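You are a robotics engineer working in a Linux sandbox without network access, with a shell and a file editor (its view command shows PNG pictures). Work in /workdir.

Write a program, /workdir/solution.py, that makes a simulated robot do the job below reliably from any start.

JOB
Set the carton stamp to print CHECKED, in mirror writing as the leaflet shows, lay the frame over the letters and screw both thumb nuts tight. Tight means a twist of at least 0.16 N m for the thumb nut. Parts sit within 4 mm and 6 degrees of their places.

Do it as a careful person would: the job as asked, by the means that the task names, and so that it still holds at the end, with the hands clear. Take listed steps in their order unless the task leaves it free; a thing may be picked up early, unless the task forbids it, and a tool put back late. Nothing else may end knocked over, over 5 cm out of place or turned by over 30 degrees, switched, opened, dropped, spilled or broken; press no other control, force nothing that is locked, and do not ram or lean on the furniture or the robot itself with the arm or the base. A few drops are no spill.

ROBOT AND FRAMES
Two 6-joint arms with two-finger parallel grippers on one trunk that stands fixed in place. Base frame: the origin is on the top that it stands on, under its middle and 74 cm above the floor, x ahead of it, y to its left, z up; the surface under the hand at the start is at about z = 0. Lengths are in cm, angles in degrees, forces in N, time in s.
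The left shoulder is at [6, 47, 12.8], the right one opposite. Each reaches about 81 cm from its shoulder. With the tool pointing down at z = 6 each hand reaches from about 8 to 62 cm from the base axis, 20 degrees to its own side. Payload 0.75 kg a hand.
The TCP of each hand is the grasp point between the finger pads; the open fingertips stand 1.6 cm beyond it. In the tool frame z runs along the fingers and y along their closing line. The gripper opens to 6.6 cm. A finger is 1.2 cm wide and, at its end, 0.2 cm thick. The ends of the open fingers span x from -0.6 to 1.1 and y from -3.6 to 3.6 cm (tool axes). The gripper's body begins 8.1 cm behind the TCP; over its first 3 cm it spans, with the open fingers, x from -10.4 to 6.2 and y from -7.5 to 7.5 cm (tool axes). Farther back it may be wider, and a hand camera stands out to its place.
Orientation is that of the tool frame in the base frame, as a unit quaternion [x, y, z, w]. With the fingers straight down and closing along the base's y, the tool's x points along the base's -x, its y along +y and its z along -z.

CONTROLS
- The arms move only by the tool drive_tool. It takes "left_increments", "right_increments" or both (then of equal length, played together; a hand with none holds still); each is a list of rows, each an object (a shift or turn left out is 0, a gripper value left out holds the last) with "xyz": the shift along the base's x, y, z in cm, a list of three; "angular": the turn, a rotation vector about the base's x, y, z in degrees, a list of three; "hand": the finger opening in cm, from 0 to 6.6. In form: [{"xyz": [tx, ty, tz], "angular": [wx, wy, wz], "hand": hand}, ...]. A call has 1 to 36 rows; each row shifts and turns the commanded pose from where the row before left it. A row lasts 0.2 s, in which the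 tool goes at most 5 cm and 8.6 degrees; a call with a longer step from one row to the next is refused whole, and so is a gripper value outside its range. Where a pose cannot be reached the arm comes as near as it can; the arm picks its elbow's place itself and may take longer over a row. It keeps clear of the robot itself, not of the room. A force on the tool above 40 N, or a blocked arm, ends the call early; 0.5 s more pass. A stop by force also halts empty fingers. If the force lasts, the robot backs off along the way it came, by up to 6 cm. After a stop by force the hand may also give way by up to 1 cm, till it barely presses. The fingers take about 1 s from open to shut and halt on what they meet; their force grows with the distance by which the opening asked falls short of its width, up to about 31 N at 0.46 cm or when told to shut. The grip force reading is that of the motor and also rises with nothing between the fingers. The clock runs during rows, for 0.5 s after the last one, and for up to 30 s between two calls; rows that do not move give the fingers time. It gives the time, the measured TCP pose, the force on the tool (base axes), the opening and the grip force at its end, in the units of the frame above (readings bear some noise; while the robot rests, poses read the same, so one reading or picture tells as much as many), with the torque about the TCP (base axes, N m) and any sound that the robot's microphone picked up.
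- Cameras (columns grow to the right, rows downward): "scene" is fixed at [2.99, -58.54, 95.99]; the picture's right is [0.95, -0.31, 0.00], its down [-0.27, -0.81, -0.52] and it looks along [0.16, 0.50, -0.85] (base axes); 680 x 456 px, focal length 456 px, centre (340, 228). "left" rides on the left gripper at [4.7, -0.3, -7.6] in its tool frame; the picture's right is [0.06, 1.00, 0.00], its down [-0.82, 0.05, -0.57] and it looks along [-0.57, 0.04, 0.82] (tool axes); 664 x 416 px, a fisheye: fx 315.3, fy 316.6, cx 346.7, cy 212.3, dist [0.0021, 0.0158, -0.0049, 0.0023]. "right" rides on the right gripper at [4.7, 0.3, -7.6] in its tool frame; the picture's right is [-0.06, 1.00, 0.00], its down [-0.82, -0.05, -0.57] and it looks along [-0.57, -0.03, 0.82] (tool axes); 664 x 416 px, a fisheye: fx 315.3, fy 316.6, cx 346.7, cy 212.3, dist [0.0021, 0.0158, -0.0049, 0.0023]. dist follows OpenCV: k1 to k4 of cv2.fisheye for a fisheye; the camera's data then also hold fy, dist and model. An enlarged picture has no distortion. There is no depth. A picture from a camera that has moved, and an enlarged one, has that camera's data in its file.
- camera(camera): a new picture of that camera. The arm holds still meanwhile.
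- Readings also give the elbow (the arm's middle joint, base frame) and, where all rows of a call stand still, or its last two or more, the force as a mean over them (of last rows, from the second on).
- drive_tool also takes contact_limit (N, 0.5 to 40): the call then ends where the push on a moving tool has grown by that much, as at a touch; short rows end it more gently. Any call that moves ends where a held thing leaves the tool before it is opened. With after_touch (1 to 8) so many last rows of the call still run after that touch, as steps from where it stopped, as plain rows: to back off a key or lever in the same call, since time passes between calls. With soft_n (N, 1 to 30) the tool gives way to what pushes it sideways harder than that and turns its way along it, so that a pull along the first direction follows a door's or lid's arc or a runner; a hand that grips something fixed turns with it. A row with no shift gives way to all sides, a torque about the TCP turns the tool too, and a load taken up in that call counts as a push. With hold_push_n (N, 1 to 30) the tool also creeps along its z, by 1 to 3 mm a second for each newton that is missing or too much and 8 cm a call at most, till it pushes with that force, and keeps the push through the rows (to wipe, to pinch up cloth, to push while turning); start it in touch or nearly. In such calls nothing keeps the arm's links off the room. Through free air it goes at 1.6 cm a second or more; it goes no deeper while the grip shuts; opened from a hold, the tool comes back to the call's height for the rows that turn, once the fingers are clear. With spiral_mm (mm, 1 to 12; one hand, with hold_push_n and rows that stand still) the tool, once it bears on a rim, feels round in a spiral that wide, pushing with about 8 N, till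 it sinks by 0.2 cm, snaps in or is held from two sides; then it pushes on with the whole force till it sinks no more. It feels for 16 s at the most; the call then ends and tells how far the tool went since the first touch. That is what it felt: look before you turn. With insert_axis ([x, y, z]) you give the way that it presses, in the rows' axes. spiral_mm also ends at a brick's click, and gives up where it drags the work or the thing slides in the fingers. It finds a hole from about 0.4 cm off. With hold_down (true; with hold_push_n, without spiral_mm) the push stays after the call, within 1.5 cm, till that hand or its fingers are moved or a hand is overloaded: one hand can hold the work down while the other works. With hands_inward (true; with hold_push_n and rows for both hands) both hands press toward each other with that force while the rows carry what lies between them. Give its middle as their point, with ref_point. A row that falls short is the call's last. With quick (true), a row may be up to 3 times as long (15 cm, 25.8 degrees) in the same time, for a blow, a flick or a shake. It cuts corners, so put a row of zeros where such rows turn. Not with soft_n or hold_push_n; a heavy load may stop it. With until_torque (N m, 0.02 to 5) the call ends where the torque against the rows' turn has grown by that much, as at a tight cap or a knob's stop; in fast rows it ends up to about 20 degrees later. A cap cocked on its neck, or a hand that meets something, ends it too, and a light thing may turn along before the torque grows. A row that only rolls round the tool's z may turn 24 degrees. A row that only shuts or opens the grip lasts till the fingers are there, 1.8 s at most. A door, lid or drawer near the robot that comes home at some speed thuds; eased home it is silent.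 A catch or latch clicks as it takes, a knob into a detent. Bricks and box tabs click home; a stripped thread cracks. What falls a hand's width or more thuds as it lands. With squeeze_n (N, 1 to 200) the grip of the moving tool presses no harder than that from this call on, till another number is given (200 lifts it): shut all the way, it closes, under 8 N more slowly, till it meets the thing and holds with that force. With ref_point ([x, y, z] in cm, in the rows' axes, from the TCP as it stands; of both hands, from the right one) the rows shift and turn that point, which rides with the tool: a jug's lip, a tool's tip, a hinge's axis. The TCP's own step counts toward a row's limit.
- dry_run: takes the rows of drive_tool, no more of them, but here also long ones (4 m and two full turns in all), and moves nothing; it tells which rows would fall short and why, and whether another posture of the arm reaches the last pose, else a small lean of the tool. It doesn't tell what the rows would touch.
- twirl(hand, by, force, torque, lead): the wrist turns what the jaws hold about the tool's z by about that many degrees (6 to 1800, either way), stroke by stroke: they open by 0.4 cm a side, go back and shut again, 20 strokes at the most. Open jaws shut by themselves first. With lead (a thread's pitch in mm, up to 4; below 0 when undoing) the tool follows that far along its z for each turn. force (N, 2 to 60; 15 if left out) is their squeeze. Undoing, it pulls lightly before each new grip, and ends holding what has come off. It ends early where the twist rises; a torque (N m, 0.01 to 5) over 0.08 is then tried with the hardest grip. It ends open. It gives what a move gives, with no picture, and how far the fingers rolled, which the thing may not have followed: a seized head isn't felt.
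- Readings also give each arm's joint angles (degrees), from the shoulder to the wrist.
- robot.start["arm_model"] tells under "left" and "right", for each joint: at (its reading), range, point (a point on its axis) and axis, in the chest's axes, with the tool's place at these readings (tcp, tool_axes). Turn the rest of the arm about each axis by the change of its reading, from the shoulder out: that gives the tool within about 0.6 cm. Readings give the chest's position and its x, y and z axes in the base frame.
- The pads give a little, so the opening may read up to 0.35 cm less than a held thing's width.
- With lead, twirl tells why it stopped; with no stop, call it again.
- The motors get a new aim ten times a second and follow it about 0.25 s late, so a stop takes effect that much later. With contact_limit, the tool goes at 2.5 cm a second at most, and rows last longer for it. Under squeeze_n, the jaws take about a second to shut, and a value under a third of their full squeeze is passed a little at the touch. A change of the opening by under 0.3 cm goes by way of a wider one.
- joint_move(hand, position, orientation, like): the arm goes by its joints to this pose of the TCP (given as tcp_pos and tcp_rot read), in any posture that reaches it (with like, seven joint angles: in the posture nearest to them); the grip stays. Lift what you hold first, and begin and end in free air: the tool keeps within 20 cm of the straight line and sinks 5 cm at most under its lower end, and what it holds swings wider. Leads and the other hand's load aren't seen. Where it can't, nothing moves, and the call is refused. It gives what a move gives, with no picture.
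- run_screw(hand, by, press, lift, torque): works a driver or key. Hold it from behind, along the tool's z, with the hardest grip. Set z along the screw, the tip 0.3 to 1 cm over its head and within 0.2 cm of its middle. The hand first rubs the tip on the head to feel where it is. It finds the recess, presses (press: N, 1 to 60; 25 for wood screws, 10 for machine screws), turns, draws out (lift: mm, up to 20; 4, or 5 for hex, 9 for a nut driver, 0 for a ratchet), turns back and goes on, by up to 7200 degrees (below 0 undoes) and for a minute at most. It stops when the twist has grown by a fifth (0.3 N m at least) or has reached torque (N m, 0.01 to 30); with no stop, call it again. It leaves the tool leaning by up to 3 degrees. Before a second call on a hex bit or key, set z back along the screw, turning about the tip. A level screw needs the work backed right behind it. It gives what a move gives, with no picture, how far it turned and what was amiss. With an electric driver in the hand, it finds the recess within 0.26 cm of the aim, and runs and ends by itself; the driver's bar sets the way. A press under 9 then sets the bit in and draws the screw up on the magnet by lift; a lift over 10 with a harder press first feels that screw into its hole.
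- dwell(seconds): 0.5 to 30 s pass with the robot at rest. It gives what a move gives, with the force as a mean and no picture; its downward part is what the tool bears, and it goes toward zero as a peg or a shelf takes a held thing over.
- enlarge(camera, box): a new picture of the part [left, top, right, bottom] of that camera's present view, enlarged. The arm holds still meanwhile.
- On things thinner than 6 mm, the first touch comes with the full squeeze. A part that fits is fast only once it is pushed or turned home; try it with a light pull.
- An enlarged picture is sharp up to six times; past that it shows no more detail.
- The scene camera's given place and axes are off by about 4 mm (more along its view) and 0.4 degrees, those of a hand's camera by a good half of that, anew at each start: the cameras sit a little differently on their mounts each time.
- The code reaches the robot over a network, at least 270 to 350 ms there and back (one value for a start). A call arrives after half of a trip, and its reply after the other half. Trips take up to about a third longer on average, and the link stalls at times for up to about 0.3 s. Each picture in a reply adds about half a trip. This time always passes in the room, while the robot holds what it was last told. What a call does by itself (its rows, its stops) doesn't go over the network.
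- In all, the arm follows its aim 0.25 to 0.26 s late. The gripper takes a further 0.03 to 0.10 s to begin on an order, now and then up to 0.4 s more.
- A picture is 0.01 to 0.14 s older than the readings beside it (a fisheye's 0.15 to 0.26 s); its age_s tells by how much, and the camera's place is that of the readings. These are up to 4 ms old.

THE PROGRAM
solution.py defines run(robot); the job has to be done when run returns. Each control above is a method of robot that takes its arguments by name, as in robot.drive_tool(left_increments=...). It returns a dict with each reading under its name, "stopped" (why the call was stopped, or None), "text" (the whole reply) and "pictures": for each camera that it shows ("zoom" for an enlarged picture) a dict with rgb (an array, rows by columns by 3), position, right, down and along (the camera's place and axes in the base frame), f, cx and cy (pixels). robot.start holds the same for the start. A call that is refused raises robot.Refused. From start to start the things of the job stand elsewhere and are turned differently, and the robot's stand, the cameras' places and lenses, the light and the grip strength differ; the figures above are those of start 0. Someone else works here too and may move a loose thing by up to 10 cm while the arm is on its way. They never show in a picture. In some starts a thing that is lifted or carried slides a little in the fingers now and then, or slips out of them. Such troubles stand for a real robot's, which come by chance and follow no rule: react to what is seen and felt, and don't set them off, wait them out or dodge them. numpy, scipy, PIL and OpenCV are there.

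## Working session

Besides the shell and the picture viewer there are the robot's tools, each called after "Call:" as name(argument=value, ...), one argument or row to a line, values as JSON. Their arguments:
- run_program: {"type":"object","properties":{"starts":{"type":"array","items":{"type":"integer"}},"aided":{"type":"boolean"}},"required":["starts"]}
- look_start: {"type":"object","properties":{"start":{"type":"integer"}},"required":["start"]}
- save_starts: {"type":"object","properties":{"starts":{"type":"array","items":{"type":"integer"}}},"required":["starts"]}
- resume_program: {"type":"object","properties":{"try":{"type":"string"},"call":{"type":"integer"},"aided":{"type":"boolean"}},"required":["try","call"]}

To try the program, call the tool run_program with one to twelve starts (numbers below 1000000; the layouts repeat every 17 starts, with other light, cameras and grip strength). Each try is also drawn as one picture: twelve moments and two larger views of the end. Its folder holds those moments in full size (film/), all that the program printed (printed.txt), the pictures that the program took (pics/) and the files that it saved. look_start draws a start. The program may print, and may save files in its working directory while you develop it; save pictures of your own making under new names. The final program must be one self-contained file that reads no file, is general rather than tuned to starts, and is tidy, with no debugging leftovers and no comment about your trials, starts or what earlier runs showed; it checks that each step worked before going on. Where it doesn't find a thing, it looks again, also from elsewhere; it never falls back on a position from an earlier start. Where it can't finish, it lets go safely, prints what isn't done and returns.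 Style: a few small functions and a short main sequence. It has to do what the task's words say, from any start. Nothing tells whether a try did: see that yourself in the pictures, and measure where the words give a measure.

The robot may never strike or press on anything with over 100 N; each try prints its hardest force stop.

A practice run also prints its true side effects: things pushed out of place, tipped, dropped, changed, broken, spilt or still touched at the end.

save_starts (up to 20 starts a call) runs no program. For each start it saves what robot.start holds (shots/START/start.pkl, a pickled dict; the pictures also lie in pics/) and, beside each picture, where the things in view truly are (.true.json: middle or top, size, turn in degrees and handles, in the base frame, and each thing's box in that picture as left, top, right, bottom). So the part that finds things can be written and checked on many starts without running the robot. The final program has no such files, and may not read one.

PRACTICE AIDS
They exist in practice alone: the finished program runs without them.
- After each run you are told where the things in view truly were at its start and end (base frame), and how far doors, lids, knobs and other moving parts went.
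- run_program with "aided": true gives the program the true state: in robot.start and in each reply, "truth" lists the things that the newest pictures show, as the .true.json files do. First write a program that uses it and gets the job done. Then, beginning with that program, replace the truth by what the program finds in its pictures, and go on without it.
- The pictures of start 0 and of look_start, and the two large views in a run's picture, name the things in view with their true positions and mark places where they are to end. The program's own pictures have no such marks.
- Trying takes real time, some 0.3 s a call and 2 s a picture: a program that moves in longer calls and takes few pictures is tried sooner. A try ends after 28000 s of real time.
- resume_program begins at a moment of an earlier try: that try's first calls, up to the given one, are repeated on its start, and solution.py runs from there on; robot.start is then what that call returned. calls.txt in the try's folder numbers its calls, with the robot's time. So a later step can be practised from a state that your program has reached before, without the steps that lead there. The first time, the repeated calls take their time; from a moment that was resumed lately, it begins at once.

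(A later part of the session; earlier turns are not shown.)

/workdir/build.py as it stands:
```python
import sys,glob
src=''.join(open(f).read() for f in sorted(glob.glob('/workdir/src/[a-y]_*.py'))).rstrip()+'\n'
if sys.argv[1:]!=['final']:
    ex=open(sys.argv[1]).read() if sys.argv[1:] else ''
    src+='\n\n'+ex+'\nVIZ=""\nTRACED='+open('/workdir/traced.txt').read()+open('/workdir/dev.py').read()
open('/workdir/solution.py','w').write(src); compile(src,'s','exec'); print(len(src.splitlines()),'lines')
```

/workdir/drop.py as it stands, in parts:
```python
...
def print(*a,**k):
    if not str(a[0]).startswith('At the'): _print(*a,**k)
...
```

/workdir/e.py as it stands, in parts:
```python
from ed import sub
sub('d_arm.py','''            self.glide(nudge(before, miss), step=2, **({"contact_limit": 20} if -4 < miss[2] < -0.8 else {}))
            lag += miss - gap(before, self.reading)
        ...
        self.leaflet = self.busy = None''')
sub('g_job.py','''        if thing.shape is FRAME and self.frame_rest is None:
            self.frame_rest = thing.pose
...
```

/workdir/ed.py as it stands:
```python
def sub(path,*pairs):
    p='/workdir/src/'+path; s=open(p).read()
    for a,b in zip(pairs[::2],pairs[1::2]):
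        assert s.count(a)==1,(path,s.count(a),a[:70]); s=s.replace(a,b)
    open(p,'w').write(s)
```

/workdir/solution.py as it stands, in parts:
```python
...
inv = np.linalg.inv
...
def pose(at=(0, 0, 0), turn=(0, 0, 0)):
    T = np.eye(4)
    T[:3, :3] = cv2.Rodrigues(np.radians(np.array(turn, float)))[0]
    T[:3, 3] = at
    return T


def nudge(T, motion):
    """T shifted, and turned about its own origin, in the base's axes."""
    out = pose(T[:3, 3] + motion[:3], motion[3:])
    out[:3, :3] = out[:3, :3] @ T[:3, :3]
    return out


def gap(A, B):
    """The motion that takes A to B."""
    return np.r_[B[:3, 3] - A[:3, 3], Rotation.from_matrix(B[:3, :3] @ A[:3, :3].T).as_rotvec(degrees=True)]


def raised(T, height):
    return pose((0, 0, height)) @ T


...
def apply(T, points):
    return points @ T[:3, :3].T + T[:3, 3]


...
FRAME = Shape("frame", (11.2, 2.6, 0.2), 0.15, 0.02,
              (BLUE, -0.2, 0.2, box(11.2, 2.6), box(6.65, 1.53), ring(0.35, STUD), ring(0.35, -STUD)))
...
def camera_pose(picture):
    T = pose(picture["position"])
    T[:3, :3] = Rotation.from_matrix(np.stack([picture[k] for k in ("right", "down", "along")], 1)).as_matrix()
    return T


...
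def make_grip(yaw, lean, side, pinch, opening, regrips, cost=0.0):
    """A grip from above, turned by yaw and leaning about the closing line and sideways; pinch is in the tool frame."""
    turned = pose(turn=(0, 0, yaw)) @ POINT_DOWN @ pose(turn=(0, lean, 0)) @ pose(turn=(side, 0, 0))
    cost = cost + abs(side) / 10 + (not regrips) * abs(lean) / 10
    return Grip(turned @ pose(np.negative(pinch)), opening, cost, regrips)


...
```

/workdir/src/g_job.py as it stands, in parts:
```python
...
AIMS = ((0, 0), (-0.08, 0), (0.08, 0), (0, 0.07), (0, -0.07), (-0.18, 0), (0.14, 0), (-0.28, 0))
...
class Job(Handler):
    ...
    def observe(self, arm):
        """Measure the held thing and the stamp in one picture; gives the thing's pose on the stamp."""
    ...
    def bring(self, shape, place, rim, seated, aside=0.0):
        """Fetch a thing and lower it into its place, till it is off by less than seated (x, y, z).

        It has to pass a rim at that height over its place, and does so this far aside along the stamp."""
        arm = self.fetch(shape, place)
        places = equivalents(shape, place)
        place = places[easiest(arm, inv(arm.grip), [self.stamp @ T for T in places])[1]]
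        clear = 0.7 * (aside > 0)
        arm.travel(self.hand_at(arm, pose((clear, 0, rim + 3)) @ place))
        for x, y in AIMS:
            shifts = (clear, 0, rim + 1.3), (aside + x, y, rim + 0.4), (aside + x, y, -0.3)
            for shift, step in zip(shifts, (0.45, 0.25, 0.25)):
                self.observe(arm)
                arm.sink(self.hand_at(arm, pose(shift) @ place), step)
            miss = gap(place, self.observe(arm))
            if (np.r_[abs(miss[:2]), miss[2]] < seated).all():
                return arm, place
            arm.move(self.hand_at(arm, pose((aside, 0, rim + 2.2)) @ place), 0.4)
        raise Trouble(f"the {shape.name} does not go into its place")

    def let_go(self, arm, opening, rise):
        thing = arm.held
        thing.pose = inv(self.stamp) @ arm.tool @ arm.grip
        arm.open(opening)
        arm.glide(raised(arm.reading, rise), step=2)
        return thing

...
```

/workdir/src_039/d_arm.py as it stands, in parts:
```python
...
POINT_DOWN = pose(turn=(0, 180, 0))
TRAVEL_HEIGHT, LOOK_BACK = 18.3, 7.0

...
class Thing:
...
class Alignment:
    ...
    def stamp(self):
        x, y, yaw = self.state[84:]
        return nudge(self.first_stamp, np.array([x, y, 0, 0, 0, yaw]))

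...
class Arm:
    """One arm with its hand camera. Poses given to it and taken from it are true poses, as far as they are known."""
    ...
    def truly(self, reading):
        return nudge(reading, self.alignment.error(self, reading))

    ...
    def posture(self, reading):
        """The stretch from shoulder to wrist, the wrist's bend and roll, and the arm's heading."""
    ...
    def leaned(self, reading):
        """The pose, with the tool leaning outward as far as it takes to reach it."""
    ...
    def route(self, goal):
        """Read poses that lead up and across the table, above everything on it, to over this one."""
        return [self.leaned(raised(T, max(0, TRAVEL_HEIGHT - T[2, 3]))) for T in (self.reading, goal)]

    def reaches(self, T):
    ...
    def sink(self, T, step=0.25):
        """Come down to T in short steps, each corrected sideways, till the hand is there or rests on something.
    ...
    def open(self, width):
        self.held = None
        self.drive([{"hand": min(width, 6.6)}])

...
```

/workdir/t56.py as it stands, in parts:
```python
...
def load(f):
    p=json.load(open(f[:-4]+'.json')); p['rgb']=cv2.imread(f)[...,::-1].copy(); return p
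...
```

View /workdir/v/a.png

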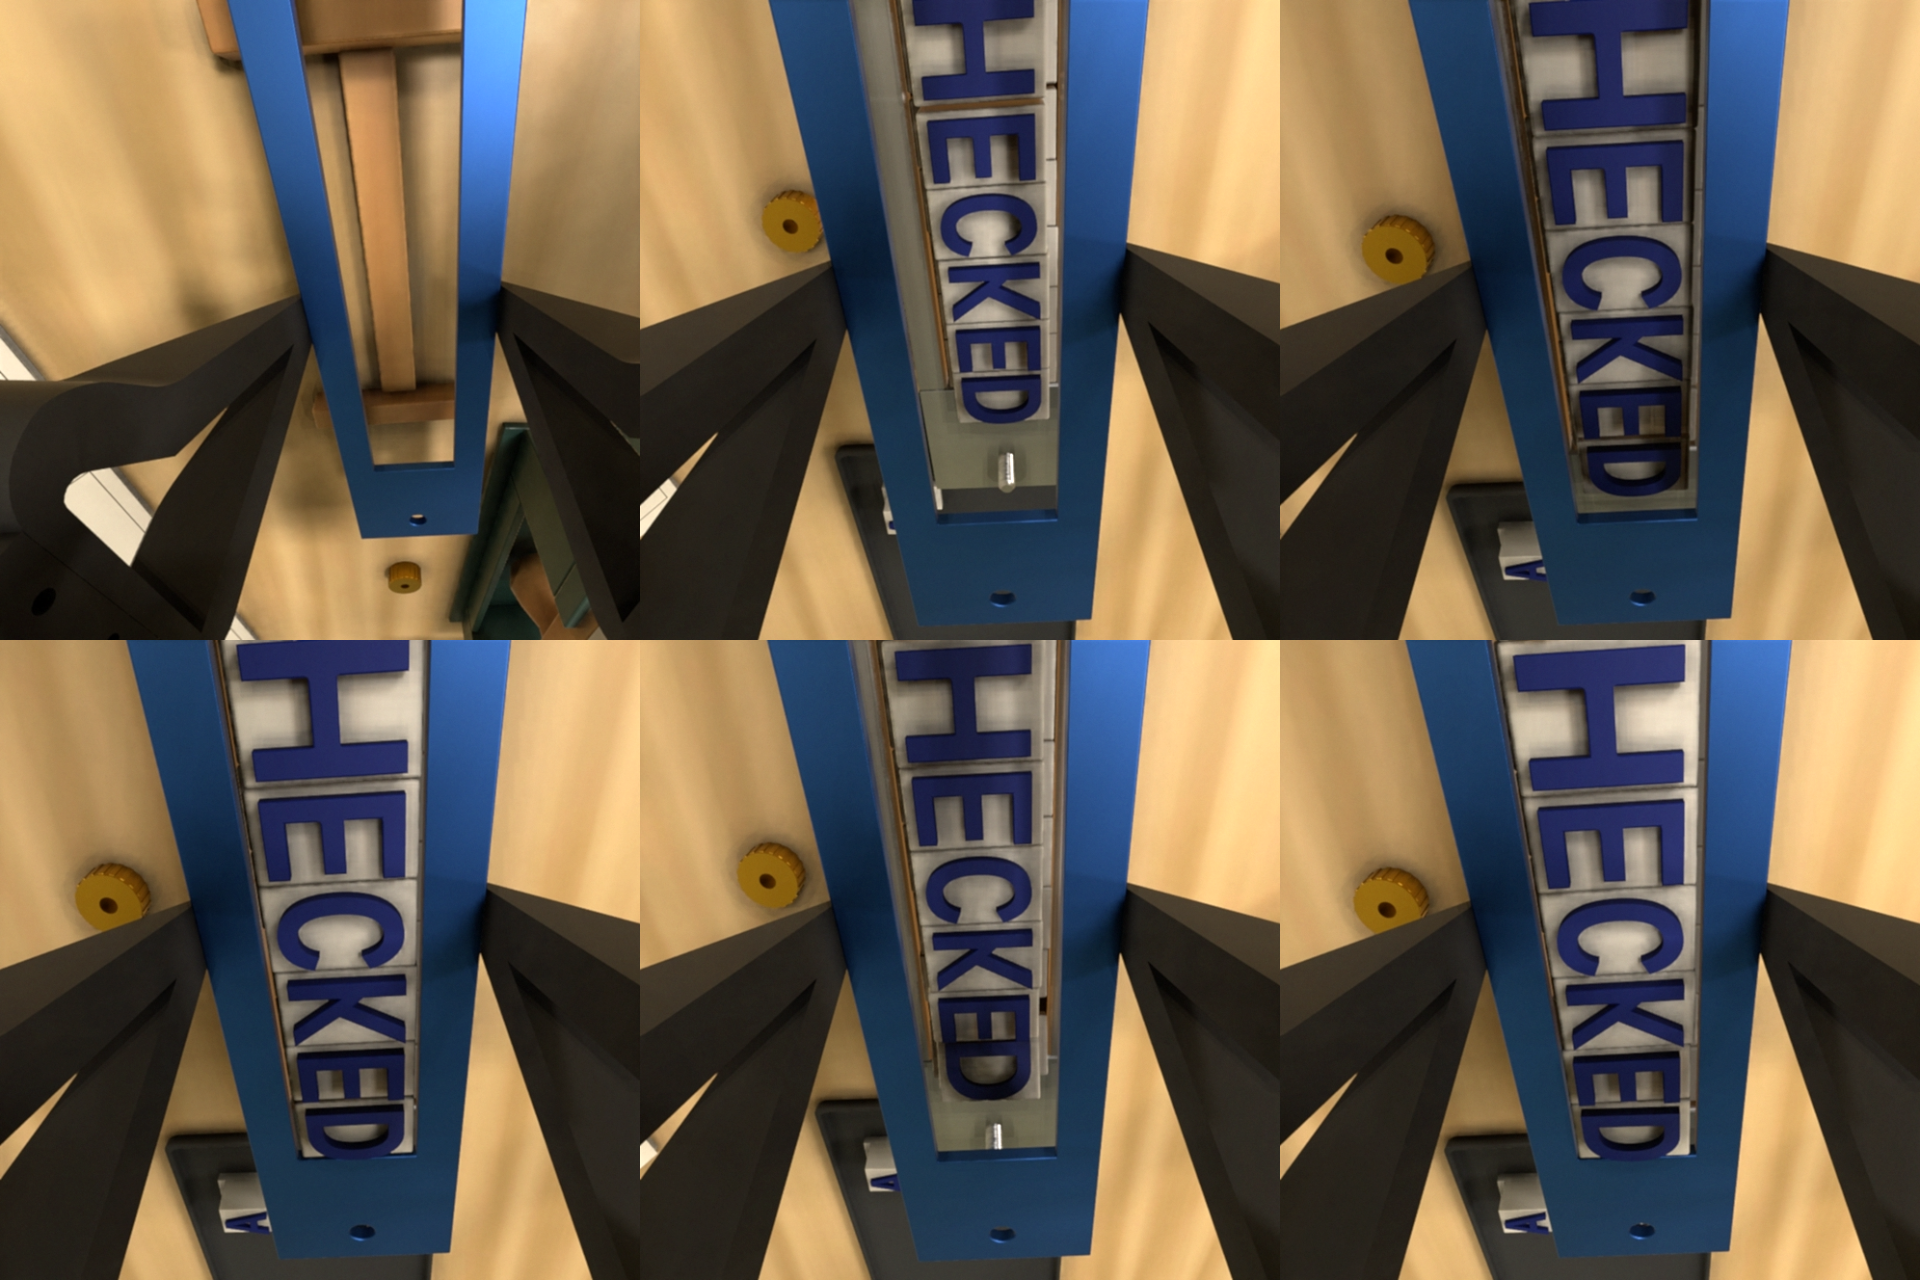

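```bash
cd /workdir && python3 - <<'EOF'
from ed import sub
sub('d_arm.py','TRAVEL_HEIGHT, LOOK_BACK = 18.3, 7.0','TRAVEL_HEIGHT, LOAD_HEIGHT, LOOK_BACK = 18.3, 14.5, 7.0',
'''        return [self.leaned(raised(T, max(0, TRAVEL_HEIGHT - T[2, 3]))) for T in (self.reading, goal)]
''','''        ends = [self.leaned(raised(T, max(0, TRAVEL_HEIGHT - T[2, 3]))) for T in (self.reading, goal)]
        if not self.held:
            return ends
        lowest = min(apply(self.truly(T) @ self.grip, self.held.shape.corners)[:, 2].min() for T in ends)
        return [self.leaned(raised(T, max(0, LOAD_HEIGHT - lowest))) for T in ends]
''')
sub('g_job.py','''            miss = gap(place, self.observe(arm))
            if (np.r_''','''            miss = gap(place, self.observe(arm))
            for aim in AIMS:
                if shape is FRAME and seated[2] < miss[2] < rim:
                    miss = self.slide(arm, place, miss, aim)
            if (np.r_''',
'''    def let_go(self''','''    def slide(self, arm, place, miss, aim):
        """Shift a frame that rests on the studs, since lifting it may draw a letter out; gives its new miss."""
        shift = self.stamp[:3, :3] @ ((*aim, -0.3) - miss[:3])
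        arm.sink(nudge(arm.tool, np.r_[shift, 0, 0, -miss[5]]))
        return gap(place, self.observe(arm))

    def let_go(self''')
EOF
python3 build.py final; cat > t57.py <<'EOF'
import json,numpy as np,types
from solution import *
np.set_printoptions(precision=1,suppress=True,linewidth=200)
d='runs/040_start115/pics/'
import cv2
print(json.load(open(d+'625_zoom.json')).keys())
M=pose((4.7,0.3,-7.6)); M[:3,:3]=Rotation.from_matrix(np.array([[-0.06,1,0],[-0.82,-0.05,-0.57],[-0.57,-0.03,0.82]]).T).as_matrix()
for n in ('499_zoom','539_zoom','563_zoom','583_zoom','600_zoom','612_zoom','622_zoom','625_zoom','628_right','631_right'):
    C=camera_pose(json.load(open(d+n+'.json'))); T=C@inv(M); print(n,C[:3,3],C[:3,2],'tool',T[:3,3],T[:3,2])
a=Arm.__new__(Arm); a.shoulder=np.array([6,-47,12.8]); a.truly=lambda T:T
F=pose((20,-10,13.2),(0,0,-90))
for lean in (-32,32):
  for yaw in (0,180):
    g=make_grip(yaw,lean,0,(0.28,0,1.2),6.6,0).hand; a.reading=F@g; a.grip=inv(g); goal=pose((30.8,-30.5,11.6),(0,0,-83))@g
    print(lean,yaw,'cam',(a.reading@M)[:3,3],'posture',np.array(a.posture(a.reading)),np.array(a.posture(goal)))
    for a.held in (None,Thing(FRAME,F)):
        print('   ',[(round(T[2,3],1),round(apply(T@a.grip,FRAME.corners)[:,2].min(),1),np.array(a.posture(T))) for T in a.route(goal)])
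EOF
python3 t57.py
```

```text
1513 lines
dict_keys(['position', 'right', 'down', 'along', 'f', 'cx', 'cy', 'age_s'])
499_zoom [ 20.  -14.6  23.2] [ 0.   0.6 -0.8] tool [20.2 -9.8 15.6] [ 0.  0. -1.]
539_zoom [ 20.2 -14.7  19.6] [-0.   0.6 -0.8] tool [ 20.1 -10.   12.1] [-0.  0. -1.]
563_zoom [ 20.1 -15.   19.6] [-0.   0.6 -0.8] tool [ 20.1 -10.2  12.1] [-0.  0. -1.]
583_zoom [ 20.1 -15.   20. ] [-0.   0.6 -0.8] tool [ 20.2 -10.2  12.5] [-0.  0. -1.]
600_zoom [ 19.9 -14.3  20.4] [ 0.   0.5 -0.9] tool [ 20.  -10.1  12.5] [-0.  -0.1 -1. ]
612_zoom [ 20.  -13.6  20.6] [ 0.   0.5 -0.9] tool [20.1 -9.8 12.6] [-0.  -0.1 -1. ]
622_zoom [ 19.8 -13.5  19.8] [ 0.   0.5 -0.9] tool [20.  -9.8 11.7] [ 0.  -0.1 -1. ]
625_zoom [ 19.5 -13.1  22.8] [ 0.   0.4 -0.9] tool [ 19.9 -10.2  14.3] [ 0.  -0.2 -1. ]
628_right [ 30.6 -29.2  27.7] [ 0.   0.1 -1. ] tool [ 30.7 -29.1  18.8] [ 0.1 -0.5 -0.9]
631_right [ 30.4 -29.7  14.2] [ 0.  0. -1.] tool [ 30.8 -29.7   5.3] [ 0.1 -0.5 -0.8]
-32 0 cam [20.3 -1.6 18.3] posture [  53.3  112.3 -162.6   73.7] [  39.9   88.6 -137.8   49.4]
    [(np.float64(18.3), np.float64(16.9), array([  54.8,  119.3, -161.3,   73.7])), (np.float64(18.3), np.float64(16.9), array([  42.5,   98. , -133.7,   49.4]))]
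    [(np.float64(18.3), np.float64(16.9), array([  54.8,  119.3, -161.3,   73.7])), (np.float64(18.3), np.float64(16.9), array([  42.5,   98. , -133.7,   49.4]))]
-32 180 cam [ 19.7 -18.4  18.3] posture [34.9 39.9 42.6 61.7] [ 31.6  64.7 101.2  12.1]
    [(np.float64(18.3), np.float64(16.9), array([37.1, 47.2, 38.4, 61.7])), (np.float64(18.3), np.float64(16.9), array([34.9, 74.2, 94.2, 12.1]))]
    [(np.float64(18.3), np.float64(16.9), array([37.1, 47.2, 38.4, 61.7])), (np.float64(18.3), np.float64(16.9), array([34.9, 74.2, 94.2, 12.1]))]
32 0 cam [ 20.3 -10.9  23. ] posture [  34.4   39.5 -136.4   61.3] [ 31.4  64.7 -77.6  11. ]
    [(np.float64(18.3), np.float64(17.2), array([  36.8,   47.4, -141. ,   61.3])), (np.float64(18.3), np.float64(17.2), array([ 34.9,  74.7, -85. ,  11. ]))]
    [(np.float64(18.3), np.float64(17.2), array([  36.8,   47.4, -141. ,   61.3])), (np.float64(18.3), np.float64(17.2), array([ 34.9,  74.7, -85. ,  11. ]))]
32 180 cam [19.7 -9.1 23. ] posture [ 53.6 112.6  17.3  73.9] [40.  88.4 41.6 50. ]
    [(np.float64(18.3), np.float64(16.8), array([ 54.8, 117.7,  18.2,  73.9])), (np.float64(18.3), np.float64(17.2), array([42.8, 98.4, 45.8, 50. ]))]
    [(np.float64(18.3), np.float64(16.8), array([ 54.8, 117.7,  18.2,  73.9])), (np.float64(18.3), np.float64(17.2), array([42.8, 98.4, 45.8, 50. ]))]
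```

```bash
cd /workdir; nproc; for d in runs/03[6-8]_* runs/040_*; do echo $d $(stat -c %y $d/solution.py | cut -c12-19) $(stat -c %y $(ls -tr $d/pics/*.png | head -1) | cut -c12-19) $(stat -c %y $d/film.png | cut -c12-19) $(wc -l < $d/calls.txt); done; diff runs/039_start122/solution.py solution.py
```

```text
2
runs/036_start102 15:18:54 00:00:00 00:00:00 319
runs/037_start102 15:35:24 00:00:00 00:00:00 517
runs/038_start102 15:53:26 00:00:00 00:00:00 1207
runs/040_start114 17:22:50 00:00:00 00:00:00 930
runs/040_start115 17:24:19 00:00:00 00:00:00 628
runs/040_start116 17:23:40 00:00:00 00:00:00 1017
runs/040_start117 17:23:27 00:00:00 00:00:00 974
runs/040_start118 17:22:46 00:00:00 00:00:00 876
runs/040_start120 17:22:51 00:00:00 00:00:00 856
runs/040_start121 17:23:40 00:00:00 00:00:00 1093
runs/040_start123 17:23:38 00:00:00 00:00:00 981
runs/040_start124 17:24:30 00:00:00 00:00:00 871
runs/040_start127 17:22:52 00:00:00 00:00:00 942
404c404
< TRAVEL_HEIGHT, LOOK_BACK = 18.3, 7.0
---
> TRAVEL_HEIGHT, LOAD_HEIGHT, LOOK_BACK = 18.3, 14.5, 7.0
587c587,591
<         return [self.leaned(raised(T, max(0, TRAVEL_HEIGHT - T[2, 3]))) for T in (self.reading, goal)]
---
>         ends = [self.leaned(raised(T, max(0, TRAVEL_HEIGHT - T[2, 3]))) for T in (self.reading, goal)]
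>         if not self.held:
>             return ends
>         lowest = min(apply(self.truly(T) @ self.grip, self.held.shape.corners)[:, 2].min() for T in ends)
>         return [self.leaned(raised(T, max(0, LOAD_HEIGHT - lowest))) for T in ends]
1334a1339,1341
>             for aim in AIMS:
>                 if shape is FRAME and seated[2] < miss[2] < rim:
>                     miss = self.slide(arm, place, miss, aim)
1338a1346,1351
> 
>     def slide(self, arm, place, miss, aim):
>         """Shift a frame that rests on the studs, since lifting it may draw a letter out; gives its new miss."""
>         shift = self.stamp[:3, :3] @ ((*aim, -0.3) - miss[:3])
>         arm.sink(nudge(arm.tool, np.r_[shift, 0, 0, -miss[5]]))
>         return gap(place, self.observe(arm))
```

```bash
cd /workdir && mv src src_untested_slide && cp -r src_039 src && python3 build.py final && cmp solution.py runs/040_start127/solution.py && cmp solution.py runs/039_start122/solution.py && echo "identical to the tested file"
```

```text
1500 lines
identical to the tested file
```

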